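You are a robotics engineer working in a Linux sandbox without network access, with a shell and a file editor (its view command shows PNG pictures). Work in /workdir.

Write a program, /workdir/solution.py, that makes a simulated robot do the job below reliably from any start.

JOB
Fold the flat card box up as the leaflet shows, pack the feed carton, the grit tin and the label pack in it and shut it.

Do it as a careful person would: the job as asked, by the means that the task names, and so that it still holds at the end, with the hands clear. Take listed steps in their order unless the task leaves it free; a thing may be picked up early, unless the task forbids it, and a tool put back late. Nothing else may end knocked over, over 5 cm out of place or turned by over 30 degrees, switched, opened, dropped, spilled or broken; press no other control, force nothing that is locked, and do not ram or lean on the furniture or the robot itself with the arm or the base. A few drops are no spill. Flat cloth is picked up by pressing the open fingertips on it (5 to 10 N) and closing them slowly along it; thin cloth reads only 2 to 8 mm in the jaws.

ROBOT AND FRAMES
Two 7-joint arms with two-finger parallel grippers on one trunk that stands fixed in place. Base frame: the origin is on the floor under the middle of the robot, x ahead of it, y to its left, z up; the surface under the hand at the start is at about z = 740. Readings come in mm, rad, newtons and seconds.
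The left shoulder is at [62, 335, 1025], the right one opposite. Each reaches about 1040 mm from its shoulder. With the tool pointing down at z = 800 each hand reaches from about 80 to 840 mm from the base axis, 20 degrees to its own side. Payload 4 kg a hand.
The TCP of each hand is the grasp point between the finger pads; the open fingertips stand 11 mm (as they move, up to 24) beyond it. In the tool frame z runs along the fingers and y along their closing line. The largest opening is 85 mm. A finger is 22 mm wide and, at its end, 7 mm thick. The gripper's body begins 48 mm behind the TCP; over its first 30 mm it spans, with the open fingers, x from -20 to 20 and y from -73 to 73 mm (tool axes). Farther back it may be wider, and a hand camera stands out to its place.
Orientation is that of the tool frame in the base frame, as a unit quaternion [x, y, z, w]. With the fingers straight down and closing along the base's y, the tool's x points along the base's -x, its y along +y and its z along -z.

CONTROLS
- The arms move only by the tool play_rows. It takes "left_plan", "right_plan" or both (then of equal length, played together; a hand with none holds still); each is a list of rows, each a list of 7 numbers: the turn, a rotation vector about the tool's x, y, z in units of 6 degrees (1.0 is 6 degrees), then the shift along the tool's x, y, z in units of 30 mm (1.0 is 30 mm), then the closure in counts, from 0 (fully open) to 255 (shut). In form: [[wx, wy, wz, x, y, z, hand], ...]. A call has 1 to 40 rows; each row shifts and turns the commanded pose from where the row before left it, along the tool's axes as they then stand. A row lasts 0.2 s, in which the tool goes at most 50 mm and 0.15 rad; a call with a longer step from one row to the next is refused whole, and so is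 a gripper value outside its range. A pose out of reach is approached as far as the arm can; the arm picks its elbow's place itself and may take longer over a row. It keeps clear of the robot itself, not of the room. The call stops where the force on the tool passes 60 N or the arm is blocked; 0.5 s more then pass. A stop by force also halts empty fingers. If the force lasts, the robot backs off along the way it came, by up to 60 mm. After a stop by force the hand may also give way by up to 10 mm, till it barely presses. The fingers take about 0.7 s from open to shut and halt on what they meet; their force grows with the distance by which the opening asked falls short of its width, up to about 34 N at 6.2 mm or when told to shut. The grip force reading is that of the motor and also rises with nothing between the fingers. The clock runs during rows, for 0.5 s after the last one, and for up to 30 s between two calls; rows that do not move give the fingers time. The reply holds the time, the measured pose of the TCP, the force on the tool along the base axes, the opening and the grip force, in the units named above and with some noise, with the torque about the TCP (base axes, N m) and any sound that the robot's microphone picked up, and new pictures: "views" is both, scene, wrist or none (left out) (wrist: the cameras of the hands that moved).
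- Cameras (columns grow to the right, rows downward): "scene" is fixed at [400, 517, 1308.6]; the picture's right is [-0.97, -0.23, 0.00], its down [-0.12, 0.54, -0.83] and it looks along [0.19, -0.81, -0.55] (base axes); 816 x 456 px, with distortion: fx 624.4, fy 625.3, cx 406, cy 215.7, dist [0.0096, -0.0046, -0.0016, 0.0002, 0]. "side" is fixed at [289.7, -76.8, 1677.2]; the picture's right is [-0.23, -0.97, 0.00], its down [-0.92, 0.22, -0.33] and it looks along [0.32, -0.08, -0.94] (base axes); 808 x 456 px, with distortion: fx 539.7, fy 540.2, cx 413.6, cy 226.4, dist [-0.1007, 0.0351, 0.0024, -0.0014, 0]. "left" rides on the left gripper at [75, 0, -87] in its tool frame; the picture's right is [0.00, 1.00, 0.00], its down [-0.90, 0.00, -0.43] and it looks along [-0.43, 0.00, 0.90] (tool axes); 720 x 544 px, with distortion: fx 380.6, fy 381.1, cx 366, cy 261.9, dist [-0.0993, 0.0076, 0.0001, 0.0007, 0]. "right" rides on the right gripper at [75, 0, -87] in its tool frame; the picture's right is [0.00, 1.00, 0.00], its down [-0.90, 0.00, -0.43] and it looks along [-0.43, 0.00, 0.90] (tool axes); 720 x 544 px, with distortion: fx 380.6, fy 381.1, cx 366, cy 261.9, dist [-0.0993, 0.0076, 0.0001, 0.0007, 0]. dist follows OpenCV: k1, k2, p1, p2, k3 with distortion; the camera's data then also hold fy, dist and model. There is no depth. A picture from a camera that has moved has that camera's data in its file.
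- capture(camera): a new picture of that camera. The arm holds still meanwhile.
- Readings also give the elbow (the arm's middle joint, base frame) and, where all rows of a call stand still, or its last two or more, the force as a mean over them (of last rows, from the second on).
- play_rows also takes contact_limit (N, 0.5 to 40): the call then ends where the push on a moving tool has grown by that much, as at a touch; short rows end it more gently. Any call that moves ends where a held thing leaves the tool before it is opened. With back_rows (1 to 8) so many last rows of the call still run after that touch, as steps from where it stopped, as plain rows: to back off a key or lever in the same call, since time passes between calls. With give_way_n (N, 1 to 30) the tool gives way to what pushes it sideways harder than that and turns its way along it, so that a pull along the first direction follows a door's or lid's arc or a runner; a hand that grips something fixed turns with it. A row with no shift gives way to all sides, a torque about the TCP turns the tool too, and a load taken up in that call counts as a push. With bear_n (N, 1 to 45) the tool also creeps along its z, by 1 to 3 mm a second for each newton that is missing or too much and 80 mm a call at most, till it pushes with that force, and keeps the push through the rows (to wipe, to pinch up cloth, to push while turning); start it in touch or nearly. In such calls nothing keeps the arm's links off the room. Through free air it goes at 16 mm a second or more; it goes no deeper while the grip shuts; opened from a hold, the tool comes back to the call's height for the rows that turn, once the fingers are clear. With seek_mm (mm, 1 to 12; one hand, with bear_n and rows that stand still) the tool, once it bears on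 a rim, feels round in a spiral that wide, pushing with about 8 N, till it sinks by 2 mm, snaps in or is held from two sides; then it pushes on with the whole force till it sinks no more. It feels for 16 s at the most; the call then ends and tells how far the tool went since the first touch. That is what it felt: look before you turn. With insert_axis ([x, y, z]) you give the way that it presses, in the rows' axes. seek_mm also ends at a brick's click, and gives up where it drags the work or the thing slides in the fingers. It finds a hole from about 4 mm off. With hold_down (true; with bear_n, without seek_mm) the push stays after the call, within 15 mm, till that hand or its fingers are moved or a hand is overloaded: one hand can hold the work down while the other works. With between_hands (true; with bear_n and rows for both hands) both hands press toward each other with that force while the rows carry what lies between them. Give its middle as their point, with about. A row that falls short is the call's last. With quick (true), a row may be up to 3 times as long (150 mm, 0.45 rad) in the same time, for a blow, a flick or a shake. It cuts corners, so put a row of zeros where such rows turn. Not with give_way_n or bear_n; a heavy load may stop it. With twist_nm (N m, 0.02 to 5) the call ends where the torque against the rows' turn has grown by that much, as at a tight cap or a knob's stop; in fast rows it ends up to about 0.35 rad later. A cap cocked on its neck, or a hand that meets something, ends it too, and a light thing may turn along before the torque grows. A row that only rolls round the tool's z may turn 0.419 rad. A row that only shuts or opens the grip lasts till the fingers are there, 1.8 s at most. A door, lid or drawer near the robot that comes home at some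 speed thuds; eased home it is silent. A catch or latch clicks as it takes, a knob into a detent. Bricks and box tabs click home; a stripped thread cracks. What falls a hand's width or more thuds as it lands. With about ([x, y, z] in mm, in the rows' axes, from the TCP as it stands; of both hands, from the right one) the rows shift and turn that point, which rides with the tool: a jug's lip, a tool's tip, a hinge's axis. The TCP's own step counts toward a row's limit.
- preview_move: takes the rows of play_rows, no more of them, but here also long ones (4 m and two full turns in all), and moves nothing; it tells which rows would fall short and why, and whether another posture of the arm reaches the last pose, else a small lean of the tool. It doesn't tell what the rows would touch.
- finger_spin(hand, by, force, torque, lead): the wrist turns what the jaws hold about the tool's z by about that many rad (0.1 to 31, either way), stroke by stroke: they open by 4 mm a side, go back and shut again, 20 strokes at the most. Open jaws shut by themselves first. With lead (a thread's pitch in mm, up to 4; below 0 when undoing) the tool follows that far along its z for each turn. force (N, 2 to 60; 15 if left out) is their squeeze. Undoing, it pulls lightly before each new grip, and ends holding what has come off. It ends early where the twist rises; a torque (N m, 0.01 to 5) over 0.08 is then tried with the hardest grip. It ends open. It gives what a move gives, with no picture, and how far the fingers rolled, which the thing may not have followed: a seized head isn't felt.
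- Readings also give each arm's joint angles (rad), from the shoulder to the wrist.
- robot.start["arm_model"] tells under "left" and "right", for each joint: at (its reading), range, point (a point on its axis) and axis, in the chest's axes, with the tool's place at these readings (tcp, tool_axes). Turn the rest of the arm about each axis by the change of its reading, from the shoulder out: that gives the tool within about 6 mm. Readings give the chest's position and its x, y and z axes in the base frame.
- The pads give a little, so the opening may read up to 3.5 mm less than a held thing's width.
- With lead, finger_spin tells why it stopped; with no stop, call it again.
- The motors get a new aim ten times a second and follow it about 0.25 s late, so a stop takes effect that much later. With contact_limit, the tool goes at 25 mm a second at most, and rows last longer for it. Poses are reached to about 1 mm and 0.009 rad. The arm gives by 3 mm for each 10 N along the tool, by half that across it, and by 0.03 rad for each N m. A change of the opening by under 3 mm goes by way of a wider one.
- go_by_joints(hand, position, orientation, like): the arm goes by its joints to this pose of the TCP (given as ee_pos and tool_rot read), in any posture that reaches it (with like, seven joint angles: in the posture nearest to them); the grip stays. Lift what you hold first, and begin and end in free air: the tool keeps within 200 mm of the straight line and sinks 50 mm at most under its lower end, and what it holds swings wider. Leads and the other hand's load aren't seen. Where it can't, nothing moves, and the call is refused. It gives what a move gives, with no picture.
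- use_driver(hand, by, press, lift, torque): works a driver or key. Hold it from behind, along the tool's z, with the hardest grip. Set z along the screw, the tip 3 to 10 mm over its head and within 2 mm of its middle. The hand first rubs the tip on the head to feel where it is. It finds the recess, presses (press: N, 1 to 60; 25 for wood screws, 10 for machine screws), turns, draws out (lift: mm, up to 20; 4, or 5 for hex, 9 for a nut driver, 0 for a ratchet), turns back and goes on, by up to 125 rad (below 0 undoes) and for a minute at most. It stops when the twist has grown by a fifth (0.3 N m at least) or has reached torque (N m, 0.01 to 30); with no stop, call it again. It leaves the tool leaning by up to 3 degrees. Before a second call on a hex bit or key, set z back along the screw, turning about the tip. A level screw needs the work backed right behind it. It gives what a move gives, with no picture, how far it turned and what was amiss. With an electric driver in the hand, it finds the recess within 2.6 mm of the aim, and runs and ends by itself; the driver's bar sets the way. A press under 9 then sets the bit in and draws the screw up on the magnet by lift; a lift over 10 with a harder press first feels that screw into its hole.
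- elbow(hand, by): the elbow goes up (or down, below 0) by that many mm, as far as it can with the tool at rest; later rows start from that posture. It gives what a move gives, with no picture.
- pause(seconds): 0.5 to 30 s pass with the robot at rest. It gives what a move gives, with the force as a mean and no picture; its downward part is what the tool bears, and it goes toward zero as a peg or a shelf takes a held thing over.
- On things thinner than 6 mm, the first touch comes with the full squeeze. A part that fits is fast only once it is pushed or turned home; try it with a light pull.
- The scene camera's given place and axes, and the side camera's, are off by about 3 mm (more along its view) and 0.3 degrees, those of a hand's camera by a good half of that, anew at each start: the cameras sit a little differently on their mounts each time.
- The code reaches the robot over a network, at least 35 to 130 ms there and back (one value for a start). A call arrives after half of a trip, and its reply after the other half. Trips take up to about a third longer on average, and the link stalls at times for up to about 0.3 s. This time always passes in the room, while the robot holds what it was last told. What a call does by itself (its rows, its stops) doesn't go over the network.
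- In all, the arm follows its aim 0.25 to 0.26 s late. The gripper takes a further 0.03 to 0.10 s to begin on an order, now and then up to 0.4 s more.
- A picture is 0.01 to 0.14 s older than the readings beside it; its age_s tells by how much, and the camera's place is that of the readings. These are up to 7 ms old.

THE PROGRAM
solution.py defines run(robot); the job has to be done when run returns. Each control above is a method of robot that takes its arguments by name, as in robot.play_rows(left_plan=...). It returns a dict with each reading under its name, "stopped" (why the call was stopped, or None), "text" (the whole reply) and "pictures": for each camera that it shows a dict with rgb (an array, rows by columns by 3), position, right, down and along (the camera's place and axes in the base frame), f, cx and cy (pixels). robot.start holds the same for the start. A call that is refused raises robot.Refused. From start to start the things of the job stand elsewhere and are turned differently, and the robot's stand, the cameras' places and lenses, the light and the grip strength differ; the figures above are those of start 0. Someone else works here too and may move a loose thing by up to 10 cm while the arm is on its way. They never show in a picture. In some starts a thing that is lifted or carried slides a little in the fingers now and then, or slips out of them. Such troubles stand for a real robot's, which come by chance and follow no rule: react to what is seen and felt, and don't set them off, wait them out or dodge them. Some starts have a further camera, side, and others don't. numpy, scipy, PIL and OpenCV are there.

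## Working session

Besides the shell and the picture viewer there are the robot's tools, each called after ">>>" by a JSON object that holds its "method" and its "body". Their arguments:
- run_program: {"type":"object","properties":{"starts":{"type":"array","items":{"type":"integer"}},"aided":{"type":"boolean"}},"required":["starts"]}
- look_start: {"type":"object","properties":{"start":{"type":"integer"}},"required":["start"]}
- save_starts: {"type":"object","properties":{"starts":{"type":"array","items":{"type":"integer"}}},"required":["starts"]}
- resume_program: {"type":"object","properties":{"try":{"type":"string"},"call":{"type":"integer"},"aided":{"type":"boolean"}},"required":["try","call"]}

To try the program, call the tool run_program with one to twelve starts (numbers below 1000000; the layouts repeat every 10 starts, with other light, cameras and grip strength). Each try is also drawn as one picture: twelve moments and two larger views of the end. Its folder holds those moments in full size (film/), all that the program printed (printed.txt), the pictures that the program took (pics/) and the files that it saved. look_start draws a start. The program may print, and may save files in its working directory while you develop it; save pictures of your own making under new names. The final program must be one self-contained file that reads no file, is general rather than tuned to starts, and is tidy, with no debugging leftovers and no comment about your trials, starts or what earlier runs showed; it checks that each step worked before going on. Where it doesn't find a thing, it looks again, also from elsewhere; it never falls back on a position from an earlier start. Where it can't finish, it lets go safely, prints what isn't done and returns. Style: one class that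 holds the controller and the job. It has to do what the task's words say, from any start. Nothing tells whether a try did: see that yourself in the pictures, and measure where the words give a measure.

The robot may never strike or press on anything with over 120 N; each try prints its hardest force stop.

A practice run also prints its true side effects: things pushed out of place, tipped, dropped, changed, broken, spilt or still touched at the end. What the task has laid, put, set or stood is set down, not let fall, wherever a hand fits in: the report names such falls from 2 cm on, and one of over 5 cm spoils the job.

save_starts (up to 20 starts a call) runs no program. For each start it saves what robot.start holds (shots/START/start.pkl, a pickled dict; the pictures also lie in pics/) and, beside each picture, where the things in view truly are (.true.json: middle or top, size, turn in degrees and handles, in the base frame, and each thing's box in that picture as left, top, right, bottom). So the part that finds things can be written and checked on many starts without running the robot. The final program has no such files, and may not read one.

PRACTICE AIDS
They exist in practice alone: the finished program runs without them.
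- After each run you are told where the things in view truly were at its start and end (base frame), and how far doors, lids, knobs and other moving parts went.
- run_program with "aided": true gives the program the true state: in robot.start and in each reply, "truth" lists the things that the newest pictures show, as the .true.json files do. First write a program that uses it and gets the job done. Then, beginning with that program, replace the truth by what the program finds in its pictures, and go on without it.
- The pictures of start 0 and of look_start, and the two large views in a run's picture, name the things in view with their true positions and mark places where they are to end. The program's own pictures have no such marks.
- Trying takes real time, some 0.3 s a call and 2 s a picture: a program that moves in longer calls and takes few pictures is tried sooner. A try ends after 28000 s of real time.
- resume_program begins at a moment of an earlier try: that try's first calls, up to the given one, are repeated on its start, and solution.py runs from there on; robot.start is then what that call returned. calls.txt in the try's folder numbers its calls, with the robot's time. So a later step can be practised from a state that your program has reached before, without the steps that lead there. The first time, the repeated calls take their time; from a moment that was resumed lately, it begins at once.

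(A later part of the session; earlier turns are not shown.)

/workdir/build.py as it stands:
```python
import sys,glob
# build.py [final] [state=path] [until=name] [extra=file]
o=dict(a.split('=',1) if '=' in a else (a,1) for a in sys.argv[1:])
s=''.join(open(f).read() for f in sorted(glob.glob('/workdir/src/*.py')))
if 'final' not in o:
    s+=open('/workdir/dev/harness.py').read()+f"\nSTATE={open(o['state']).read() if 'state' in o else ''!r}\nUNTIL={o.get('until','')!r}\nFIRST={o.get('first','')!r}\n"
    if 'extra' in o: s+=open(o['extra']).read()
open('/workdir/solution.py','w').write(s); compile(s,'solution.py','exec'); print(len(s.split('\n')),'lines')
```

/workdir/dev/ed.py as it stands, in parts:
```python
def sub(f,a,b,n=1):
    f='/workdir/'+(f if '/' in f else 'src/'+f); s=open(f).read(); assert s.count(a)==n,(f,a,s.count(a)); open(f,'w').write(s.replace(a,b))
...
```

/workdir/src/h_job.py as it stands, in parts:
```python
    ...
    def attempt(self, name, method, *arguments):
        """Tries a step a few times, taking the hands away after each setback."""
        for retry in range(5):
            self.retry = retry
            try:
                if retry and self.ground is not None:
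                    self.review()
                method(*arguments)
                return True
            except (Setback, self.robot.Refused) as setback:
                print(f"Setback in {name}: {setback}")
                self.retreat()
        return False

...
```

```bash
cd /workdir; python3 - <<'E'
exec(open('dev/ed.py').read())
sub('h_job.py','except (Setback, self.robot.Refused) as setback:\n                print(f"Setback in','except (Setback, self.robot.Refused, ValueError, cv2.error) as setback:\n                print(f"Setback in')
E
grep -n "ValueError" src/*; python3 build.py final; cp -r src keep/src_067; cat src/d_look.py
```

```text
src/h_job.py:25:            except (Setback, self.robot.Refused, ValueError, cv2.error) as setback:
1472 lines

    # ------------------------------------------------------------------ looking

    def view(self, hand):
        return self.make_view(hand, self.robot.capture(camera=hand)["pictures"][hand])

    def view_from(self, hand, pose, height=170):
        if np.linalg.norm(self.here(hand).tip - pose.tip) > 8:
            self.travel(hand, pose, height)
        return self.view(hand)

    def overlook(self, hand, ahead, aside):
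        """The pose, so far ahead of the robot and to the hand's own side, that shows the whole depth of the table."""
        origin, axes = self.frame()
        tip = point(ahead, np.sign(SHOULDERS[hand][1]) * aside, self.state["table"] + 271)
        return Pose((tip - origin) @ axes, down(0, 36) @ axes, X @ axes)

    def survey(self):
        """Turns both cameras forward, finds the blank and the things, and maps the table."""
        views = [self.make_view(hand, self.robot.start["pictures"][hand]) for hand in HANDS]
        for spot in OVERLOOKS:
            for hand in sorted(HANDS, key=lambda each: -abs(self.measured(each)[0][1])):
                position, rotation, _ = self.to_base(self.overlook(hand, *spot))
                self.note(self.robot.go_by_joints(hand=hand, position=position.tolist(), like=POSTURE,
                                                  orientation=Rotation.from_matrix(rotation).as_quat().tolist()))
                self.aim[hand] = position, rotation
                self.set_gap(hand, 0)
            views += [self.view(hand) for hand in HANDS]
            self.state.update(dict.fromkeys(MOUNT, 0.0))
            if self.search("box", views[-2:], range(0, 360, 4)) and self.fit("box", views[-2:], MOUNT) > 0.7:
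                break
        else:
            raise Setback("the flat box isn't in sight")
        if cos(self.state["box", "yaw"]) < 0:
            self.mirror, self.front, self.back = -1, "left", "right"
        for thing in ITEMS:
            if not self.locate(thing, views[-2:]):
                self.find(thing)
        self.map_table(views)
        self.calibrate(views)

    def map_table(self, views):
        """Maps where the table is bare, and how high what stands on or beside it may be."""
        maps = np.array([self.from_above(view, "box", 0, CELL) for view in views])
        bare = ((maps < -0.5).any(axis=0)).astype(np.uint8)
        bare = cv2.morphologyEx(bare, cv2.MORPH_OPEN, np.ones((5, 5), np.uint8))
        _, labels, sizes, _ = cv2.connectedComponentsWithStats(bare)
        bare = np.isin(labels, 1 + np.flatnonzero(sizes[1:, cv2.CC_STAT_AREA] > 0.1 * sizes[1:, cv2.CC_STAT_AREA].max()))
        top = self.cover(bare.shape, [np.argwhere(bare)[:, ::-1]]) > 0
        loose = self.cover(bare.shape, [self.on_map(part) for thing in ["box", *self.found]
                                        for part in self.solids(thing, as_seen=False)])
        self.ground = top & (bare | (cv2.dilate(loose, np.ones((17, 17), np.uint8)) > 0))
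        self.ground = cv2.morphologyEx(self.ground.astype(np.uint8), cv2.MORPH_CLOSE, np.ones((9, 9), np.uint8)) > 0
        # Before the table there is nothing. What hides it from some place on may lean back from there.
        rows = np.arange(len(top))[:, None]
        last_bare = np.maximum.accumulate(np.where(self.ground, rows, -1), axis=0)
        leaning = np.where(last_bare < 0, 45, np.minimum(1.7 * CELL * (rows - last_bare) + 8, 250))
        self.relief = np.where(self.ground | (rows < np.flatnonzero(top.any(axis=1))[0] + 15), 0, leaning)

    def calibrate(self, views):
        """Feels the table's height, and fits the cameras' errors to all views of the flat blank."""
        hand = max(HANDS, key=lambda each: self.spare_reach(each, Pose(point(0, 0, 0))))
        self.park(self.front, self.back)
        self.look(hand)
        self.travel(hand, Pose(30 * Z))
        if not self.move(hand, Pose(-25 * Z), contact_limit=4):
            raise Setback("no table under the blank")
        self.bear(hand, 8)
        self.state["table"] += self.here(hand).tip[2] - CARD
        views = views + [self.view_from(each, self.lookout(each)) for each in (hand, OTHER[hand])]
        self.find_box(views[-1])
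        state, steady = dict(self.state), []
        for view in views:
            if self.fit("box", [view], MOUNT) > 0.8 and np.linalg.norm(self.frame()[0] - self.frame("box", state)[0]) < 7:
                steady.append(view)
            self.state = dict(state)
        if steady:
            self.state.update(dict.fromkeys(MOUNT, 0.0))
            self.fit("box", steady, MOUNT)

    def find_box(self, view, *creases):
        """Fits the box to a view, and measures the named creases anew.

        Where the fit is poor, it allows for a box that has been moved, and for the creases worked last.
        """
        self.worked = [panels for panels in creases or self.worked if panels not in self.locked]
        before, best = dict(self.state), (0.75, None)
        for plan in ("fit", "scan fit scan fit scan", "fit fit scan", "search fit scan")[bool(creases):]:
            for action in plan.split():
                if action == "search":
                    self.search("box", [view], range(-48, 49, 4), within=160)
                elif action == "fit":
                    self.fit("box", [view], spans=(12, 6))
                else:
                    for panels in self.worked:
                        self.scan(view, panels.split("+"), range(0, 112, 3))
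            bent = [name for name in PANELS if self.state[name] > 8] + ["back wall"] * bool(self.state["flap"] > 8)
            free = {name: 3 for name in bent if "ear" not in name and name not in self.locked}
            quality = self.fit("box", [view], free, spans=(6, 3, 3))
            best = (quality, self.state) if quality > best[0] + 0.02 else best
            self.state = dict(before)
            if quality > 0.93:
                break
        self.state = best[1] or before
        return best[1] is not None

    def look(self, hand, *creases):
        """Measures the box's place, and the named creases, with a hand's camera."""
        for shift in (0 * X, point(70, 0, 50), point(-40, 0, 90)):
            view = self.view_from(hand, shifted(self.lookout(hand), shift))
            if self.find_box(view, *creases):
                if self.holder and np.linalg.norm(self.here(self.holder[0]).tip - self.held_spot) > 15:
                    raise Setback("the box has moved under the holding hand")
                return view
        raise Setback("the box can't be made out")

    def locate(self, thing, views, within=None):
        """Finds a thing to pack in the views; its place stays as it was where they don't show it."""
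        before, best, guesses, free, spans = self.state, (0.53, None), [{}], {}, (8, 4, 3)
        if thing in self.strayed:
            # It may lie on the table, on another thing or across a wall, and on any side.
            stances = (UPRIGHT, ON_EDGE, UPSIDE_DOWN) if thing == "grit tin" else (UPRIGHT, ON_EDGE)
            ways = [(stance, 1) for stance in stances] + [(UPRIGHT, 21), (UPRIGHT, WALL_TOP)]
            guesses += [{(thing, "stance"): stance, (thing, "z"): z, (thing, "tilt"): 0} for stance, z in ways]
            free = {(thing, "z"): 1.5} if thing == "grit tin" else {(thing, "z"): 6, (thing, "tilt"): 15}
            spans = (12, 12, *spans)
        for guess in guesses:
            self.state = {**before, **guess}
            turns = [0] if self.is_round(thing) else range(-90, 90, 10)
            quality = self.search(thing, views, turns, within) and self.fit(thing, views, free, spans)
            if quality > max(best[0] + 0.02, 0.72 * (self.colour(thing) == "metal")):
                best = quality, self.state
            if best[0] > 0.98:
                break
        self.state = best[1] or before
        if best[1]:
            self.found.add(thing)
        return best[1] is not None

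    def find(self, thing):
        """Looks all over the table for a thing."""
        for spot, hand in itertools.product(OVERLOOKS, HANDS):
            self.park(OTHER[hand])
            if self.locate(thing, [self.view_from(hand, self.overlook(hand, *spot))]):
                return
        raise Setback(f"the {thing} isn't in sight")

    def review(self):
        """Looks where the things still to pack lie now; for one that has strayed, also behind the box's walls."""
        views = []
        if self.strayed & self.found:
            poses = [Pose(point(x, 0, 160), down(0, 19)) for x in (-35, 85)]
            hand = max(HANDS, key=lambda each: min(self.spare_reach(each, pose) for pose in poses))
            self.look(hand)
            views = [self.view_from(hand, pose) for pose in poses]
        for hand in HANDS * bool(self.found):
            self.park(OTHER[hand])
            views.append(self.view_from(hand, self.overlook(hand, *OVERLOOKS[0])))
        for thing in sorted(self.found):
            self.locate(thing, views)
        self.park(*HANDS)

    # ------------------------------------------------------------------ room and reach

    @staticmethod
    def on_map(points):
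        """Base-frame points as pixels of a map of the room."""
        return ((points[:, :2] - MAP_CORNER) / CELL)[:, ::-1]

    def heights(self, things, margin):
        """The map of heights over the table, with some things on it and all grown by a margin."""
        heights = self.relief.astype(np.float32)
        for thing in things:
            for part in self.solids(thing, as_seen=False):
                top = part[:, 2].max() - self.state["table"]
                heights = np.maximum(heights, top * self.cover(heights.shape, [self.on_map(part)]))
        size = 2 * round(margin / CELL) + 1
        return cv2.dilate(heights.astype(np.float32), cv2.getStructuringElement(cv2.MORPH_ELLIPSE, (size, size)))

    def placed(self, points, places=None):
        """Box-frame points in the base frame, for each of some places (x, y, yaw) of the box."""
        if places is None:
            origin, axes = self.frame()
            return origin + points @ axes.T
        (x, y, yaw), (across, along, up) = places.T[..., None], (points * [self.mirror, 1, 1]).T
        return np.stack(np.broadcast_arrays(x + across * cos(yaw) - along * sin(yaw),
                                            y + across * sin(yaw) + along * cos(yaw), self.state["table"] + up), axis=-1)

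    def spare_reach(self, hand, pose, places=None):
        """How much farther out or in a hand's wrist could go than a pose takes it."""
        wrist = self.placed((pose.tip - TIP_TO_WRIST * unit(pose.along))[None], places)[..., 0, :]
        stretch = np.linalg.norm(wrist - SHOULDERS[hand], axis=-1)
        return np.min([LONGEST_ARM - stretch, stretch - SHORTEST_ARM, wrist[..., 0] - NEAREST_WRIST], axis=0)

    def is_clear(self, points, heights, places=None):
        return (self.read_map(heights, self.placed(points, places)) <= np.maximum(points[:, 2], 0)).all(axis=-1)

    def stage_fits(self, stage, places, heights):
        """For each place of the box, the least spare reach in a stage; below 0 where it can't be done."""
        spare = np.full(len(places), 60.0)
        for role, pose in STAGE_POSES[stage]:
            hands = {"front": [self.front], "back": [self.back], "either": HANDS}[role]
            spare = np.minimum(spare, np.max([self.spare_reach(hand, pose, places) for hand in hands], axis=0))
            points = gripper_points(pose)
            clear = self.is_clear(points, heights, places)
            if pose.tip[2] < CARD:
                clear &= self.read_map(self.ground, self.placed(points[:4], places)).all(axis=-1)
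            spare[~clear] = -100
        return spare

    def choose_place(self, stage, wide):
        """A place for the box that suits this stage and as many later ones as can be, or None to stay.

        A wide place also leaves room for the fingers round the things on the table.
        """
        now = np.array([self.state["box", key] for key in ("x", "y", "yaw")])
        square = 180 * round(now[2] / 180)
        places = np.array([now, *itertools.product(range(440, 700, 10), range(-280, 281, 14), range(square - 24, square + 25, 6))])
        outline = np.vstack([np.linspace(part, np.roll(part, 1, axis=0), 5).reshape(-1, 3)
                             for part in self.folded(self.state).values()])
        outline = np.unique(np.round(outline[:, :2] / 12), axis=0) * 12 @ np.eye(2, 3)
        stages = list(STAGE_POSES)[list(STAGE_POSES).index(stage):]
        if not wide and self.stage_fits(stage, places[:1], self.heights(self.found, 4))[0] >= 0:
            return None
        places = places[self.read_map(self.ground, self.placed(point(-75, 0, 0)[None], places))[:, 0]]
        on_the_way, best = self.heights(self.found, 0), (-np.inf, None)
        for margin in (45, 30, 16) if wide else (16, 10, 4):
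            heights = self.heights(self.found, margin)
            able = places[self.stage_fits(stage, places, heights) >= 0]
            able = able[self.is_clear(outline, heights, able)]
            for share in np.arange(1, 8) / 8:
                able = able[self.is_clear(outline, on_the_way, now + share * (able - now))]
            if len(able):
                spare = np.minimum.accumulate([self.stage_fits(each, able, heights) for each in stages])
                merit = (np.where(spare >= 0, 100 + spare, 0).sum(axis=0) + 14 * margin
                         - np.abs(able[:, 2] - square) - 0.1 * np.linalg.norm(able - now, axis=1))
                best = (merit.max(), able[merit.argmax()]) if merit.max() > best[0] else best
        return None if best[1] is None or (np.abs(best[1] - now) < (5, 5, 2)).all() else best[1]
```

```bash
cd /workdir; cat src/e_fold.py
```

```text
    # ------------------------------------------------------------------ ways to work card

    def make_room(self, stage, wide=False):
        """Slides the box by its near side to where the stage can be done."""
        for _ in range(1 if wide else 3):
            place = self.choose_place(stage, wide)
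            if place is None:
                return
            pose = Pose(point(-82, 0, 27), down(), Y, 34)
            hand = max(HANDS, key=lambda each: min(self.spare_reach(each, pose), self.spare_reach(each, pose, place[None])[0]))
            self.let_go()
            self.park(*HANDS)
            self.look(hand)
            self.slide_box(hand, pose._replace(camera=Y if hand == self.back else -Y), place)
            self.look(hand)
            self.park(*HANDS)

    def slide_box(self, hand, pose, place):
        """Grips the box at a pose and slides it toward a place (x, y, yaw), with the other hand out of the way."""
        keys, other = [("box", key) for key in ("x", "y", "yaw")], OTHER[hand]
        there = {**self.state, **dict(zip(keys, place))}
        start, goal, aside = self.to_base(pose), self.to_base(pose._replace(gap=0), there), self.to_base(self.lookout(other), there)
        if (aside[0] - self.aim[other][0]) @ Y * SHOULDERS[other][1] > 0:
            self.follow(other, [aside])
        self.travel(hand, shifted(pose, 40 * Z))
        self.move(hand, pose, step=15)
        self.set_gap(hand, 0)
        try:
            self.follow(hand, [goal], step=14, carrying=True)
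        finally:
            short = np.linalg.norm(goal[0] - self.measured(hand)[0]) / max(np.linalg.norm(goal[0] - start[0]), 20)
            self.state.update({key: there[key] + short * (self.state[key] - there[key]) for key in keys})
            self.set_gap(hand, pose.gap)

    @staticmethod
    def face_at(spot, out, along, camera):
        """The pose of shut fingers whose narrow side, turned away from out, has its end at the spot."""
        return Pose(spot + 11 * np.sign(camera @ out) * tool_axes(along, camera)[:, 0], along, camera)

    def lift_edge(self, hand, crease, out, width, along, camera, clear=0):
        """Raises a flat panel: the fingers press against its edge and carry it up by friction."""
        lean = turn(np.cross(Z, out), 1.8)
        edge = (crease + width * out) * [1, 1, 0]

        def at(spot):
            return self.face_at(spot, out, lean @ along, lean @ camera)

        self.travel(hand, at(edge + (6 + clear) * out + 22 * Z))
        if self.move(hand, at(edge + (6 + clear) * out + 6 * Z), contact_limit=8):
            raise Setback("something lies in the way")
        aim = edge + 5 * out + 0.5 * Z
        self.move(hand, at(edge + 6 * out + 4 * Z), at(aim), step=15)
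        while self.force(hand)[2] < 2.5 and aim[2] > -4:
            aim = aim - 1.5 * Z
            self.move(hand, at(aim))
        for slack in (5, 0, 0, 0, 0):
            push, offset = self.force(hand) @ out, (self.here(hand).tip - at(edge).tip) @ out
            if push > 13.5 or offset < -6:
                break
            aim = aim - out * min(14, 0.9 * (15 - push) + slack)
            self.move(hand, at(aim), step=4)
        offset = (self.here(hand).tip - at(edge).tip) @ out
        preload = offset - (aim - edge) @ out
        arc = [edge + (offset - width + (width - preload) * cos(a)) * out + (width - 0.4 * preload) * sin(a) * Z
               for a in (0, 1, 2, 3.5, 5, 7, 9, 12, *range(15, 56, 4))]
        self.move(hand, *map(at, arc), step=10)
        self.move(hand, at(edge + (6 + clear / 2) * out + arc[-1][2] * Z), step=10)

    def raise_panel(self, hand, panel, *how):
        """Lifts a panel's edge, unless it is seen to stand high enough for the fingers to get behind it."""
        self.look(hand, panel)
        if self.state[panel] < 40:
            self.lift_edge(hand, *how)
            self.state[panel] = 25

    def overbend(self, hand, crease, out, width, along, camera, start, top, dwell=0):
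        """Pushes a raised panel over past its angle, since card springs back, and eases it back."""
        def at(angle, away=0):
            if angle <= 90:
                spot = crease + ((width - 3) * cos(angle) + 1.5 * sin(angle) + away) * out
                spot[2] = max(3, crease[2] + width * sin(angle) - 12)
            else:
                spot = crease + (width - 10) * (cos(angle) * out + sin(angle) * Z) + 1.5 * (sin(angle) * out - cos(angle) * Z)
            return self.face_at(spot, out, along, camera)

        self.travel(hand, shifted(at(start, 10), 30 * Z), 80)
        self.move(hand, at(start, 10), *map(at, np.arange(start + 20, top, 10)), at(top), at(top), step=20)
        if dwell:
            self.note(self.robot.pause(seconds=dwell))
        self.move(hand, *map(at, np.arange(top, 49, -6)), at(50, 10), step=20)

    @staticmethod
    def jaws_at(outer, gap, lean):
        """The pose of jaws that close in the Y-Z plane, by the tip of the finger toward -Y."""
        return Pose(np.array(outer, float) + gap / 2 * ray(lean), down(lean), X, gap)

    @staticmethod
    def jaws_between(outer, inner):
        """The pose of jaws whose fingertips are at two points of a Y-Z plane."""
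        span = np.array(inner, float) - outer
        return Pose(outer + span / 2, point(0, span[2], -span[1]), X, np.linalg.norm(span))

    # ------------------------------------------------------------------ folding

    def hold_floor(self, hand):
        end = 1 if hand == self.back else -1
        if not self.holder or self.holder[0] != hand:
            self.let_go()
            self.park(*HANDS)
            self.look(hand)
            self.hold(hand, point(0, 45 * end, CARD), -45 * end, 38)

    def fold_side(self, name):
        side, out = name + " side", X if name == "far" else -X
        if name == "far":
            self.make_room("far side")
        ends = {self.front: 1, self.back: -1}
        hand = max(ends, key=lambda each: min(40, self.spare_reach(each, Pose(147 * out + 45 * ends[each] * Y, down(10 * ends[each])))))
        end, along = ends[hand], down(10 * ends[hand])
        self.hold_floor(OTHER[hand])
        self.raise_panel(hand, side, 81.5 * out + point(0, 45 * end, 1.5), out, 48.5, along, X)
        if self.state[side] < 79:
            self.overbend(hand, 81.5 * out + point(0, -10 * end, 1.5), out, 48.5, along, X,
                          max(0, self.state[side] - 25), 150, 20)
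            self.state[side] = 86
            self.look(hand, side)
        if self.state[side] < 79:
            raise Setback(f"it stands at {self.state[side]:.0f} degrees only")

    def fold_ear(self, name, place):
        """Wraps an ear round the end of its side: one finger stays on the side, one sweeps the ear."""
        ear, sign, end = f"{name} {place} ear", 1 if name == "far" else -1, 1 if place == "back" else -1
        self.make_room(place + " ears")
        if place == "front":
            hand, top = self.front, 150
            self.hold_floor(self.back)
        else:
            hand, top = self.back, 170
            self.hold_front_wall(45, 15)
        self.look(hand)

        def at(angle, gap=None, away=0):
            gap = gap or np.interp(angle, [60, 90, 135, 150, 170], [66, 54, 31, 22, 10])
            slope, half = 84 + 5 * angle / 170, angle / 2
            up, inward = point(sign * cos(slope), 0, sin(slope)), point(-sign * sin(slope), 0, cos(slope))
            middle = inward * cos(half) - end * Y * sin(half)
            radius = (gap / 2 - 1.5 * sin(half)) / cos(half) if angle < 165 else 36
            corner = point(81.5 * sign, 68.5 * end, 1.5) + 16 * up
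            return Pose(corner + middle * (radius * sin(half) - 1.5 * cos(half) - 11 - away), -up, -sign * middle, gap)

        sweep = [angle for angle in (*range(0, 151, 15), 160, 170) if angle <= top]
        start, leave = at(0, away=20), at(75, away=6)._replace(gap=68)
        self.travel(hand, shifted(start, -53 * start.along))
        self.move(hand, start, step=20)
        if self.move(hand, *map(at, sweep[:7]), contact_limit=7):
            self.move(hand, start, start, start, step=15)
            raise Setback("it catches on the wall")
        self.move(hand, *map(at, sweep[7:]), *[at(top)] * 5, step=20)
        self.move(hand, *map(at, sweep[:4:-1]), leave, shifted(leave, -63 * leave.along), step=20)
        self.state[ear] = 0.6 * (top - 13)
        self.look(hand, ear)
        if self.state[ear] < 50:
            raise Setback("it still sticks out")

    def fold_inner_wall(self):
        hand, crease = self.front, point(0, -127, 1.5)
        self.make_room("front wall")
        self.hold_floor(self.back)
        self.raise_panel(hand, "inner wall", crease, -Y, 46.5, -Z, -Y)
        self.overbend(hand, crease + 1.5 * Z, -Y, 46.5, -Z, -Y, 0, 160)
        self.state.update({"wall top": 6, "inner wall": 74})
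        self.look(hand, "inner wall")
        if self.state["wall top"] + self.state["inner wall"] < 50:
            raise Setback("it lies too flat")

    def fold_front_wall(self):
        """Stands the front wall up, rolls the inner wall over the ears and locks its tabs."""
        hand = self.front
        self.make_room("front wall")
        self.hold_floor(self.back)
        self.look(hand, "front wall")
        if self.state["front wall"] < 14:
            self.lift_edge(hand, point(0, -71.5, 1.5), -Y, 57, -Z, -Y, clear=25)
            self.state["front wall"] = 25
            self.look(hand, "front wall")
        if self.state["front wall"] < 14:
            raise Setback("it lies too flat")
        if self.state["front wall"] < 80 or self.clicks < 2:
            self.clicks = 0
            self.roll_over(hand)
            for pinch in (8, 7.5, 8.6):
                self.press_tabs(hand, pinch)
                if self.clicks >= 2:
                    break
                self.pinch_low(hand)
            self.move(hand, *[self.here(hand)._replace(gap=35)] * 3, shifted(self.here(hand), 70 * Z)._replace(gap=35))
        self.state.update(DOUBLE_WALL if self.clicks >= 2 else {"front wall": 52, "wall top": 35, "inner wall": 76})
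        self.look(hand, "front wall")
        if self.state["front wall"] < 80 or self.clicks < 2:
            raise Setback("its tabs haven't clicked home")
        self.state.update(DOUBLE_WALL)
        self.locked = set(DOUBLE_WALL)

    def roll_over(self, hand):
        """One finger stands the front wall up; the other then draws the inner wall down against it."""
        self.travel(hand, self.jaws_at((0, -160, 50), 85, 52))
        rising = [(0, -71.5 - 29 * cos(a) - 1.5 * sin(a) + a / 22.5, 1.5 + 29 * sin(a) - 1.5 * cos(a)) for a in (35, 50, 65, 80, 90)]
        self.move(hand, *[self.jaws_at(spot, 85, 52) for spot in ((0, -135, 14), (0, -118, 12))], step=30)
        self.move(hand, *[self.jaws_at(spot, 85, 52) for spot in rising], step=5)
        rolling = [self.jaws_at((0, -69, 29), gap, 52) for gap in (75, 65, 58)]
        rolling += [self.jaws_between(point(0, -69, 28), point(0, -66.5 + 29 * cos(a) + 1.5 * sin(a), 57 - 29 * sin(a) + 1.5 * cos(a)))
                    for a in (-15, 0, *range(10, 71, 10))]
        self.move(hand, *[pose for pose in rolling for _ in range(2)], step=15)
        self.move(hand, *[self.jaws_at((0, -74, 28), gap, 0) for gap in (14, 14, 8, 8, 8)])

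    def pinch_low(self, hand):
        """Pinches the foot of the inner wall against the front wall."""
        self.move(hand, *[self.jaws_at((0, y, z), gap, 0) for y, z, gap in ((-76, 32, 22), (-74, 32, 30), (-74, 24, 34), (-74, 12, 34))], step=15)
        self.move(hand, *[self.jaws_at((0, -73.5, 15.4 - gap / 10), gap, 0) for gap in (28, 24, 20, 16, 12, 8, 0) for _ in range(3)])
        self.move(hand, *[self.jaws_at((0, -74, z), 14, 0) for z in (15.4, 15.4, 15.4, 22)])

    def press_tabs(self, hand, pinch):
        """With the double wall between the jaws, leans the hand over till its palm bears on the wall's top."""
        def at(height, tilt=55, gap=14, y=-67.0):
            return Pose(point(0.2 * (tilt - 55) + 11 * cos(tilt), y, height + 11 * sin(tilt)), down(0, tilt), X, gap)

        self.move(hand, *[at(20, tilt) for tilt in (15, 30, 45, 55)], at(14))
        self.set_gap(hand, pinch)
        for height in (11, 7, 3, *range(0, -16, -2)):
            self.move(hand, at(height, gap=pinch, y=-67.5))
            if self.force(hand)[2] > 48 or self.clicks >= 2:
                break
        self.set_gap(hand, 20)
        self.move(hand, at(22, y=-68.3, gap=20), step=10)

    def hold_front_wall(self, lean, force):
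        if self.holder != (self.front, force):
            self.let_go()
            self.park(*HANDS)
            self.look(self.front)
            self.hold(self.front, point(0, -64.5, WALL_TOP), lean, force)

    def hold_lid(self):
        if self.holder != (self.front, 38):
            self.let_go()
            self.park(*HANDS)
            self.look(self.front)
            self.hold(self.front, point(0, 160, CARD), 22, 38)
            self.state["back wall"] = 0.0

    def raise_flap(self):
        """Bends the flap up, which gives the jaws something to lift the lid by."""
        hand, crease = self.back, point(0, 253.5, 1.5)
        self.make_room("flap")
        self.hold_lid()
        self.raise_panel(hand, "flap", crease, Y, 41, -Z, Y)
        self.overbend(hand, crease, Y, 41, -Z, Y, 0, 116)
        self.state["flap"] = 58
        self.look(hand, "flap")
        if self.state["flap"] < 40:
            raise Setback(f"it stands at {self.state['flap']:.0f} degrees only")

    @staticmethod
    def round_flap(wall, lid, flap, distance=20, gap=0):
        """The pose of jaws that come over the flap's free edge, with their tips so far from its crease."""
        spot, normal = on_lid(wall, lid, distance, flap)
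        return Pose(spot - CARD / 2 * normal, -ray(wall + lid + flap), X, gap)

    def lead_lid(self, start, end):
        """Leads the held flap between two sets of angles of back wall, lid and flap."""
        self.move(self.back, *[self.round_flap(*angles) for angles in np.linspace(start, end, 11)[1:]], step=20)

    def lift_by_flap(self, top):
        """Takes the flap between the jaws and swings lid and back wall up by it."""
        hand = self.back
        self.make_room("lid")
        self.hold_front_wall(62, 20)
        self.look(hand, *["back wall"] * bool(self.state["back wall"]), "flap")
        start = self.state["back wall"], 0, self.state["flap"]
        self.travel(hand, self.round_flap(*start, 90, 30), 150)
        self.move(hand, self.round_flap(*start, 19, 30), step=25)
        self.set_gap(hand, 0)
        self.state["back wall"] = 34
        self.lead_lid(start, top)
        if self.reading[hand + "_finger_gap"] < 1.2:
            raise Setback("the jaws haven't got the flap")

    def release_flap(self, wall):
        """Eases the flap to where it rests, lets it go and looks at the back wall."""
        self.move(self.back, self.round_flap(wall, 0, 55), step=20)
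        self.set_gap(self.back, 30)
        self.move(self.back, self.round_flap(wall, 0, 55, 90, 30), step=20)
        self.look(self.back, "back wall")

    def fold_back_wall(self):
        """Stands the back wall up against its ears, and folds the flap in while laying the lid open again.

        Nothing but the shut lid keeps the back wall up.
        """
        top = 90, 18, -6
        self.lift_by_flap(top)
        self.lead_lid(top, (0, 0, 104))
        self.note(self.robot.pause(seconds=12))
        self.state["back wall"] = 5
        self.release_flap(3)
        if self.state["back wall"] > 16:
            raise Setback("the lid doesn't stay open")

    def fold_wing(self, name):
        wing, out, hand = name + " wing", X if name == "far" else -X, self.back
        self.make_room(wing)
        self.hold_lid()
        crease = 77 * out + point(0, 210, 1.5)
        self.raise_panel(hand, wing, crease, out, 41, down(-10), X)
        self.overbend(hand, crease, out, 41, down(-10), X, np.clip(self.state[wing] - 25, 0, 50), 165, 3)
        self.state[wing] = 96
        self.look(hand, wing)
        if self.state[wing] < 88:
            raise Setback(f"it stands at {self.state[wing]:.0f} degrees only")
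```

>>> {"method": "run_program", "body": {"starts": [110,111,112,113,114,115,116,117,118,119], "aided": false}}

```text
start 110: the program ran to its end; ended at 819 s after 371 calls; force stops 0; side effects: none; picture: runs/067_start110/film.png
truly, at the start (base frame, mm): flat card box middle [523.0, -253.0, 741.0], turned -3.0 degrees; feed carton middle [643.0, 53.0, 749.0], turned 148.0 degrees; flat card box inside top [523.0, -251.0, 743.0], turned -3.0 degrees; grit tin middle [704.0, -104.0, 749.0], turned -10.0 degrees; label pack middle [714.0, -265.0, 749.0], turned -71.0 degrees; flat card box lid flap middle [536.0, 20.0, 741.0], turned to 0.0 degrees (shut 90.0, open 0.0); flat card box left lid wing middle [437.0, -58.0, 741.0], turned to 0.0 degrees (shut 90.0, open 0.0); flat card box lid middle [532.0, -66.0, 741.0], turned to -0.0 degrees (shut 90.0, open 0.0); flat card box right lid wing middle [628.0, -68.0, 741.0], turned to 0.0 degrees (shut 90.0, open 0.0); flat card box left back ear middle [422.0, -152.0, 741.0], turned to 0.0 degrees (shut 90.0, open 0.0); flat card box left front ear middle [412.0, -345.0, 741.0], turned to -0.0 degrees (shut 90.0, open 0.0); flat card box left side middle [417.0, -248.0, 741.0], turned to -0.0 degrees (shut 90.0, open 0.0); flat card box front wall middle [518.0, -349.0, 741.0], turned to -0.0 degrees (shut 90.0, open 0.0); flat card box back wall middle [528.0, -157.0, 741.0], turned to -0.0 degrees (shut 90.0, open 0.0); flat card box wall top middle [517.0, -377.0, 741.0], turned to -0.0 degrees (shut 90.0, open 0.0); flat card box inner wall middle [516.0, -404.0, 741.0], turned to 0.0 degrees (shut 90.0, open 0.0)
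truly, at the end (base frame, mm): flat card box middle [442.0, -188.0, 741.0], turned -13.0 degrees; feed carton middle [410.0, -208.0, 752.0], turned 167.0 degrees; flat card box inside top [442.0, -186.0, 743.0], turned -13.0 degrees; grit tin middle [481.0, -216.0, 752.0], turned -5.0 degrees; label pack middle [450.0, -161.0, 752.0], turned -13.0 degrees; flat card box wall top middle [427.0, -254.0, 791.0], turned to 78.2 degrees (shut 90.0, open 0.0); flat card box left front ear middle [376.0, -243.0, 766.0], turned to 89.6 degrees (shut 90.0, open 0.0); flat card box front wall middle [426.0, -258.0, 766.0], turned to 89.5 degrees (shut 90.0, open 0.0); flat card box lid flap middle [429.0, -246.0, 771.0], turned to 87.1 degrees (shut 90.0, open 0.0); flat card box inner wall middle [428.0, -251.0, 768.0], turned to 100.8 degrees (shut 90.0, open 0.0); flat card box right front ear middle [478.0, -266.0, 766.0], turned to 89.6 degrees (shut 90.0, open 0.0); flat card box left lid wing middle [369.0, -167.0, 772.0], turned to 94.4 degrees (shut 90.0, open 0.0); flat card box lid middle [444.0, -181.0, 791.0], turned to 92.5 degrees (shut 90.0, open 0.0); flat card box left side middle [362.0, -169.0, 766.0], turned to 89.3 degrees (shut 90.0, open 0.0); flat card box left back ear middle [404.0, -109.0, 766.0], turned to 89.4 degrees (shut 90.0, open 0.0); flat card box back wall middle [458.0, -117.0, 766.0], turned to 87.4 degrees (shut 90.0, open 0.0)
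truly, parts that move: flat card box lid flap turns from 90 (shut) to 0 (open) degrees: 0 at the start, -5.4 to 119.9 on the way, 87.1 at the end; flat card box left lid wing turns from 90 (shut) to 0 (open) degrees: 0 at the start, 0 to 164.6 on the way, 94.4 at the end; flat card box lid turns from 90 (shut) to 0 (open) degrees: -0 at the start, -0.9 to 92.5 on the way, 92.5 at the end; flat card box right lid wing turns from 90 (shut) to 0 (open) degrees: 0 at the start, 0 to 160.8 on the way, 91.9 at the end; flat card box left back ear turns from 90 (shut) to 0 (open) degrees: 0 at the start, -22.9 to 170.7 on the way, 89.4 at the end; flat card box left front ear turns from 90 (shut) to 0 (open) degrees: -0 at the start, -22.9 to 149.6 on the way, 89.6 at the end; flat card box left side turns from 90 (shut) to 0 (open) degrees: -0 at the start, -0 to 144.3 on the way, 89.3 at the end; flat card box front wall turns from 90 (shut) to 0 (open) degrees: -0 at the start, -0.1 to 90.6 on the way, 89.5 at the end
The box is folded, packed and shut.

start 111: the program ran to its end; ended at 726 s after 324 calls; force stops 0; side effects: none; picture: runs/067_start111/film.png
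truly, at the start (base frame, mm): flat card box middle [533.0, -49.0, 741.0], turned 9.0 degrees; feed carton middle [764.0, 108.0, 749.0], turned 61.0 degrees; flat card box inside top [533.0, -47.0, 743.0], turned 9.0 degrees; grit tin middle [709.0, 216.0, 749.0], turned 13.0 degrees; label pack middle [724.0, -26.0, 749.0], turned -91.0 degrees; flat card box front wall middle [549.0, -144.0, 741.0], turned to -0.0 degrees (shut 90.0, open 0.0); flat card box wall top middle [553.0, -171.0, 741.0], turned to -0.0 degrees (shut 90.0, open 0.0); flat card box inner wall middle [557.0, -199.0, 741.0], turned to 0.0 degrees (shut 90.0, open 0.0); flat card box left front ear middle [444.0, -162.0, 741.0], turned to -0.0 degrees (shut 90.0, open 0.0); flat card box left side middle [428.0, -66.0, 741.0], turned to -0.0 degrees (shut 90.0, open 0.0); flat card box right front ear middle [653.0, -128.0, 741.0], turned to -0.0 degrees (shut 90.0, open 0.0); flat card box right side middle [638.0, -32.0, 741.0], turned to -0.0 degrees (shut 90.0, open 0.0); flat card box back wall middle [518.0, 46.0, 741.0], turned to -0.0 degrees (shut 90.0, open 0.0); flat card box left lid wing middle [409.0, 124.0, 741.0], turned to 0.0 degrees (shut 90.0, open 0.0); flat card box left back ear middle [413.0, 29.0, 741.0], turned to 0.0 degrees (shut 90.0, open 0.0); flat card box lid flap middle [490.0, 221.0, 741.0], turned to 0.0 degrees (shut 90.0, open 0.0)
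truly, at the end (base frame, mm): flat card box middle [531.0, -63.0, 741.0], turned 0.0 degrees; feed carton middle [504.0, -91.0, 752.0], turned 0.0 degrees; flat card box inside top [531.0, -61.0, 743.0], turned 0.0 degrees; grit tin middle [574.0, -84.0, 752.0], turned 9.0 degrees; label pack middle [530.0, -32.0, 752.0], turned -180.0 degrees; flat card box wall top middle [531.0, -131.0, 791.0], turned to 78.5 degrees (shut 90.0, open 0.0); flat card box left front ear middle [478.0, -131.0, 766.0], turned to 89.6 degrees (shut 90.0, open 0.0); flat card box front wall middle [531.0, -134.0, 766.0], turned to 89.5 degrees (shut 90.0, open 0.0); flat card box inner wall middle [531.0, -127.0, 768.0], turned to 100.5 degrees (shut 90.0, open 0.0); flat card box lid flap middle [531.0, -123.0, 770.0], turned to 87.2 degrees (shut 90.0, open 0.0); flat card box right front ear middle [583.0, -131.0, 766.0], turned to 89.6 degrees (shut 90.0, open 0.0); flat card box left lid wing middle [455.0, -58.0, 772.0], turned to 93.6 degrees (shut 90.0, open 0.0); flat card box lid middle [531.0, -56.0, 790.0], turned to 92.5 degrees (shut 90.0, open 0.0); flat card box left side middle [449.0, -62.0, 766.0], turned to 89.2 degrees (shut 90.0, open 0.0); flat card box left back ear middle [477.0, 6.0, 766.0], turned to 89.4 degrees (shut 90.0, open 0.0); flat card box back wall middle [532.0, 10.0, 766.0], turned to 87.7 degrees (shut 90.0, open 0.0)
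truly, parts that move: flat card box front wall turns from 90 (shut) to 0 (open) degrees: -0 at the start, -0.2 to 90.6 on the way, 89.5 at the end; flat card box wall top turns from 90 (shut) to 0 (open) degrees: -0 at the start, -0 to 80.5 on the way, 78.5 at the end; flat card box inner wall turns from 90 (shut) to 0 (open) degrees: 0 at the start, 0 to 144.6 on the way, 100.5 at the end; flat card box left front ear turns from 90 (shut) to 0 (open) degrees: -0 at the start, -19.9 to 153.2 on the way, 89.6 at the end; flat card box left side turns from 90 (shut) to 0 (open) degrees: -0 at the start, -0 to 143.2 on the way, 89.2 at the end; flat card box right front ear turns from 90 (shut) to 0 (open) degrees: -0 at the start, -10 to 149.5 on the way, 89.6 at the end; flat card box right side turns from 90 (shut) to 0 (open) degrees: -0 at the start, -0 to 139.4 on the way, 89.2 at the end; flat card box back wall turns from 90 (shut) to 0 (open) degrees: -0 at the start, -0.9 to 90.6 on the way, 87.7 at the end
The box is folded, packed and shut.

start 112: the program ran to its end; ended at 787 s after 372 calls; force stops 0; side effects: none; picture: runs/067_start112/film.png
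truly, at the start (base frame, mm): flat card box middle [658.0, -100.0, 741.0], turned -178.0 degrees; feed carton middle [669.0, 166.0, 749.0], turned 99.0 degrees; flat card box inside top [658.0, -102.0, 743.0], turned -178.0 degrees; grit tin middle [774.0, 182.0, 749.0], turned 176.0 degrees; label pack middle [832.0, 28.0, 749.0], turned 89.0 degrees; flat card box right back ear middle [555.0, -199.0, 741.0], turned to 0.0 degrees (shut 90.0, open 0.0); flat card box right lid wing middle [568.0, -293.0, 741.0], turned to 0.0 degrees (shut 90.0, open 0.0); flat card box right side middle [551.0, -103.0, 741.0], turned to -0.0 degrees (shut 90.0, open 0.0); flat card box back wall middle [660.0, -196.0, 741.0], turned to -0.0 degrees (shut 90.0, open 0.0); flat card box lid middle [663.0, -287.0, 741.0], turned to 0.0 degrees (shut 90.0, open 0.0); flat card box lid flap middle [666.0, -374.0, 741.0], turned to 0.0 degrees (shut 90.0, open 0.0); flat card box right front ear middle [549.0, -6.0, 741.0], turned to -0.0 degrees (shut 90.0, open 0.0); flat card box left lid wing middle [759.0, -287.0, 741.0], turned to 0.0 degrees (shut 90.0, open 0.0); flat card box left back ear middle [766.0, -193.0, 741.0], turned to 0.0 degrees (shut 90.0, open 0.0); flat card box inner wall middle [653.0, 51.0, 741.0], turned to 0.0 degrees (shut 90.0, open 0.0); flat card box front wall middle [655.0, -4.0, 741.0], turned to -0.0 degrees (shut 90.0, open 0.0)
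truly, at the end (base frame, mm): flat card box middle [568.0, -9.0, 741.0], turned -167.0 degrees; feed carton middle [536.0, 12.0, 752.0], turned 12.0 degrees; flat card box inside top [568.0, -11.0, 743.0], turned -167.0 degrees; grit tin middle [605.0, 19.0, 752.0], turned -174.0 degrees; label pack middle [572.0, -38.0, 752.0], turned 11.0 degrees; flat card box wall top middle [553.0, 57.0, 791.0], turned to 78.9 degrees (shut 90.0, open 0.0); flat card box right front ear middle [501.0, 46.0, 766.0], turned to 89.6 degrees (shut 90.0, open 0.0); flat card box front wall middle [552.0, 61.0, 766.0], turned to 89.5 degrees (shut 90.0, open 0.0); flat card box inner wall middle [553.0, 54.0, 768.0], turned to 100.1 degrees (shut 90.0, open 0.0); flat card box lid flap middle [554.0, 49.0, 770.0], turned to 87.2 degrees (shut 90.0, open 0.0); flat card box left front ear middle [604.0, 69.0, 766.0], turned to 89.6 degrees (shut 90.0, open 0.0); flat card box lid middle [569.0, -16.0, 790.0], turned to 92.5 degrees (shut 90.0, open 0.0); flat card box right lid wing middle [494.0, -30.0, 772.0], turned to 92.3 degrees (shut 90.0, open 0.0); flat card box right side middle [488.0, -27.0, 766.0], turned to 89.4 degrees (shut 90.0, open 0.0); flat card box right back ear middle [530.0, -88.0, 766.0], turned to 89.5 degrees (shut 90.0, open 0.0); flat card box back wall middle [583.0, -80.0, 766.0], turned to 87.6 degrees (shut 90.0, open 0.0)
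truly, parts that move: flat card box right back ear turns from 90 (shut) to 0 (open) degrees: 0 at the start, -17.9 to 172 on the way, 89.5 at the end; flat card box right lid wing turns from 90 (shut) to 0 (open) degrees: 0 at the start, 0 to 161.1 on the way, 92.3 at the end; flat card box right side turns from 90 (shut) to 0 (open) degrees: -0 at the start, -0 to 142.5 on the way, 89.4 at the end; flat card box back wall turns from 90 (shut) to 0 (open) degrees: -0 at the start, -0.9 to 90.6 on the way, 87.6 at the end; flat card box lid turns from 90 (shut) to 0 (open) degrees: 0 at the start, -0.4 to 92.5 on the way, 92.5 at the end; flat card box lid flap turns from 90 (shut) to 0 (open) degrees: 0 at the start, -5.8 to 118.8 on the way, 87.2 at the end; flat card box right front ear turns from 90 (shut) to 0 (open) degrees: -0 at the start, -18 to 149.7 on the way, 89.6 at the end; flat card box left lid wing turns from 90 (shut) to 0 (open) degrees: 0 at the start, 0 to 163.2 on the way, 93.2 at the end
The box is folded, packed and shut.

start 113: the program ran to its end; ended at 731 s after 336 calls; force stops 0; side effects: none; picture: runs/067_start113/film.png
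truly, at the start (base frame, mm): flat card box middle [645.0, -249.0, 741.0], turned -176.0 degrees; feed carton middle [709.0, 132.0, 749.0], turned 33.0 degrees; flat card box inside top [645.0, -250.0, 743.0], turned -176.0 degrees; grit tin middle [650.0, 24.0, 749.0], turned 1.0 degrees; label pack middle [797.0, -161.0, 749.0], turned 92.0 degrees; flat card box right back ear middle [545.0, -351.0, 741.0], turned to 0.0 degrees (shut 90.0, open 0.0); flat card box right lid wing middle [562.0, -445.0, 741.0], turned to 0.0 degrees (shut 90.0, open 0.0); flat card box right side middle [539.0, -255.0, 741.0], turned to -0.0 degrees (shut 90.0, open 0.0); flat card box back wall middle [651.0, -345.0, 741.0], turned to -0.0 degrees (shut 90.0, open 0.0); flat card box lid middle [657.0, -436.0, 741.0], turned to 0.0 degrees (shut 90.0, open 0.0); flat card box lid flap middle [662.0, -522.0, 741.0], turned to 0.0 degrees (shut 90.0, open 0.0); flat card box right front ear middle [533.0, -158.0, 741.0], turned to -0.0 degrees (shut 90.0, open 0.0); flat card box left lid wing middle [752.0, -433.0, 741.0], turned to 0.0 degrees (shut 90.0, open 0.0); flat card box left back ear middle [757.0, -338.0, 741.0], turned to 0.0 degrees (shut 90.0, open 0.0); flat card box front wall middle [639.0, -153.0, 741.0], turned to -0.0 degrees (shut 90.0, open 0.0); flat card box left side middle [751.0, -242.0, 741.0], turned to -0.0 degrees (shut 90.0, open 0.0)
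truly, at the end (base frame, mm): flat card box middle [532.0, -153.0, 741.0], turned -169.0 degrees; feed carton middle [499.0, -133.0, 752.0], turned 12.0 degrees; flat card box inside top [533.0, -155.0, 743.0], turned -169.0 degrees; grit tin middle [568.0, -126.0, 752.0], turned 1.0 degrees; label pack middle [538.0, -182.0, 752.0], turned 11.0 degrees; flat card box wall top middle [519.0, -86.0, 791.0], turned to 78.2 degrees (shut 90.0, open 0.0); flat card box right front ear middle [468.0, -96.0, 766.0], turned to 89.6 degrees (shut 90.0, open 0.0); flat card box front wall middle [518.0, -83.0, 766.0], turned to 89.5 degrees (shut 90.0, open 0.0); flat card box inner wall middle [520.0, -90.0, 768.0], turned to 100.8 degrees (shut 90.0, open 0.0); flat card box lid flap middle [521.0, -94.0, 770.0], turned to 86.8 degrees (shut 90.0, open 0.0); flat card box left front ear middle [571.0, -76.0, 766.0], turned to 89.6 degrees (shut 90.0, open 0.0); flat card box right lid wing middle [458.0, -172.0, 771.0], turned to 92.7 degrees (shut 90.0, open 0.0); flat card box right side middle [452.0, -169.0, 766.0], turned to 89.3 degrees (shut 90.0, open 0.0); flat card box lid middle [534.0, -160.0, 790.0], turned to 92.9 degrees (shut 90.0, open 0.0); flat card box right back ear middle [492.0, -231.0, 766.0], turned to 89.5 degrees (shut 90.0, open 0.0); flat card box back wall middle [546.0, -225.0, 766.0], turned to 87.5 degrees (shut 90.0, open 0.0)
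truly, parts that move: flat card box right back ear turns from 90 (shut) to 0 (open) degrees: 0 at the start, -17.4 to 172 on the way, 89.5 at the end; flat card box right lid wing turns from 90 (shut) to 0 (open) degrees: 0 at the start, 0 to 162 on the way, 92.7 at the end; flat card box right side turns from 90 (shut) to 0 (open) degrees: -0 at the start, -0 to 142.3 on the way, 89.3 at the end; flat card box back wall turns from 90 (shut) to 0 (open) degrees: -0 at the start, -0.5 to 90.6 on the way, 87.5 at the end; flat card box lid turns from 90 (shut) to 0 (open) degrees: 0 at the start, -1 to 92.9 on the way, 92.9 at the end; flat card box lid flap turns from 90 (shut) to 0 (open) degrees: 0 at the start, -4.2 to 118.5 on the way, 86.8 at the end; flat card box right front ear turns from 90 (shut) to 0 (open) degrees: -0 at the start, -17.4 to 149.7 on the way, 89.6 at the end; flat card box left lid wing turns from 90 (shut) to 0 (open) degrees: 0 at the start, 0 to 163.1 on the way, 92.6 at the end
The box is folded, packed and shut.

start 114: the program ran to its end; ended at 729 s after 335 calls; force stops 0; side effects: none; picture: runs/067_start114/film.png
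truly, at the start (base frame, mm): flat card box middle [608.0, -63.0, 741.0], turned 13.0 degrees; feed carton middle [746.0, 172.0, 749.0], turned 88.0 degrees; flat card box inside top [608.0, -62.0, 743.0], turned 13.0 degrees; grit tin middle [782.0, -36.0, 749.0], turned -80.0 degrees; label pack middle [676.0, -314.0, 749.0], turned -167.0 degrees; flat card box lid middle [566.0, 119.0, 741.0], turned to -0.0 degrees (shut 90.0, open 0.0); flat card box left lid wing middle [473.0, 101.0, 741.0], turned to 0.0 degrees (shut 90.0, open 0.0); flat card box lid flap middle [547.0, 203.0, 741.0], turned to 0.0 degrees (shut 90.0, open 0.0); flat card box back wall middle [587.0, 30.0, 741.0], turned to -0.0 degrees (shut 90.0, open 0.0); flat card box left back ear middle [484.0, 6.0, 741.0], turned to 0.0 degrees (shut 90.0, open 0.0); flat card box right lid wing middle [659.0, 144.0, 741.0], turned to 0.0 degrees (shut 90.0, open 0.0); flat card box right back ear middle [690.0, 54.0, 741.0], turned to 0.0 degrees (shut 90.0, open 0.0); flat card box left side middle [505.0, -87.0, 741.0], turned to -0.0 degrees (shut 90.0, open 0.0); flat card box left front ear middle [527.0, -182.0, 741.0], turned to -0.0 degrees (shut 90.0, open 0.0); flat card box right side middle [712.0, -39.0, 741.0], turned to -0.0 degrees (shut 90.0, open 0.0); flat card box inner wall middle [643.0, -211.0, 741.0], turned to 0.0 degrees (shut 90.0, open 0.0)
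truly, at the end (base frame, mm): flat card box middle [533.0, -86.0, 741.0], turned -1.0 degrees; feed carton middle [506.0, -115.0, 752.0], turned -1.0 degrees; flat card box inside top [534.0, -84.0, 743.0], turned -1.0 degrees; grit tin middle [574.0, -105.0, 752.0], turned -99.0 degrees; label pack middle [532.0, -56.0, 752.0], turned 179.0 degrees; flat card box wall top middle [532.0, -154.0, 791.0], turned to 79.0 degrees (shut 90.0, open 0.0); flat card box left front ear middle [480.0, -153.0, 766.0], turned to 89.6 degrees (shut 90.0, open 0.0); flat card box front wall middle [532.0, -158.0, 766.0], turned to 89.5 degrees (shut 90.0, open 0.0); flat card box lid flap middle [533.0, -146.0, 771.0], turned to 87.3 degrees (shut 90.0, open 0.0); flat card box inner wall middle [532.0, -151.0, 768.0], turned to 100.0 degrees (shut 90.0, open 0.0); flat card box right front ear middle [585.0, -155.0, 766.0], turned to 89.6 degrees (shut 90.0, open 0.0); flat card box left lid wing middle [457.0, -80.0, 772.0], turned to 92.7 degrees (shut 90.0, open 0.0); flat card box left side middle [452.0, -84.0, 766.0], turned to 89.2 degrees (shut 90.0, open 0.0); flat card box lid middle [534.0, -79.0, 791.0], turned to 92.4 degrees (shut 90.0, open 0.0); flat card box left back ear middle [480.0, -17.0, 766.0], turned to 89.7 degrees (shut 90.0, open 0.0); flat card box back wall middle [535.0, -13.0, 766.0], turned to 87.4 degrees (shut 90.0, open 0.0)
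truly, parts that move: flat card box lid turns from 90 (shut) to 0 (open) degrees: -0 at the start, -0.6 to 92.4 on the way, 92.4 at the end; flat card box left lid wing turns from 90 (shut) to 0 (open) degrees: 0 at the start, 0 to 161.8 on the way, 92.7 at the end; flat card box lid flap turns from 90 (shut) to 0 (open) degrees: 0 at the start, -5.2 to 117.9 on the way, 87.3 at the end; flat card box back wall turns from 90 (shut) to 0 (open) degrees: -0 at the start, -0.9 to 90.6 on the way, 87.4 at the end; flat card box left back ear turns from 90 (shut) to 0 (open) degrees: 0 at the start, -12.1 to 171.8 on the way, 89.7 at the end; flat card box right lid wing turns from 90 (shut) to 0 (open) degrees: 0 at the start, 0 to 164.9 on the way, 93.5 at the end; flat card box right back ear turns from 90 (shut) to 0 (open) degrees: 0 at the start, -8.3 to 172 on the way, 89.7 at the end; flat card box left side turns from 90 (shut) to 0 (open) degrees: -0 at the start, -0 to 140.4 on the way, 89.2 at the end
The box is folded, packed and shut.

start 115: the program ran to its end; ended at 762 s after 351 calls; force stops 0; side effects: none; picture: runs/067_start115/film.png
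truly, at the start (base frame, mm): flat card box middle [512.0, -74.0, 741.0], turned -18.0 degrees; feed carton middle [727.0, 192.0, 749.0], turned 67.0 degrees; flat card box inside top [513.0, -72.0, 743.0], turned -18.0 degrees; grit tin middle [739.0, 83.0, 749.0], turned -93.0 degrees; label pack middle [630.0, -259.0, 749.0], turned -81.0 degrees; flat card box inner wall middle [464.0, -218.0, 741.0], turned to 0.0 degrees (shut 90.0, open 0.0); flat card box wall top middle [473.0, -191.0, 741.0], turned to -0.0 degrees (shut 90.0, open 0.0); flat card box front wall middle [482.0, -165.0, 741.0], turned to -0.0 degrees (shut 90.0, open 0.0); flat card box left lid wing middle [482.0, 137.0, 741.0], turned to 0.0 degrees (shut 90.0, open 0.0); flat card box right front ear middle [582.0, -200.0, 741.0], turned to -0.0 degrees (shut 90.0, open 0.0); flat card box lid flap middle [599.0, 186.0, 741.0], turned to 0.0 degrees (shut 90.0, open 0.0); flat card box lid middle [571.0, 104.0, 741.0], turned to -0.0 degrees (shut 90.0, open 0.0); flat card box left front ear middle [381.0, -133.0, 741.0], turned to -0.0 degrees (shut 90.0, open 0.0); flat card box left back ear middle [442.0, 51.0, 741.0], turned to 0.0 degrees (shut 90.0, open 0.0); flat card box right side middle [613.0, -107.0, 741.0], turned to -0.0 degrees (shut 90.0, open 0.0); flat card box back wall middle [543.0, 18.0, 741.0], turned to -0.0 degrees (shut 90.0, open 0.0)
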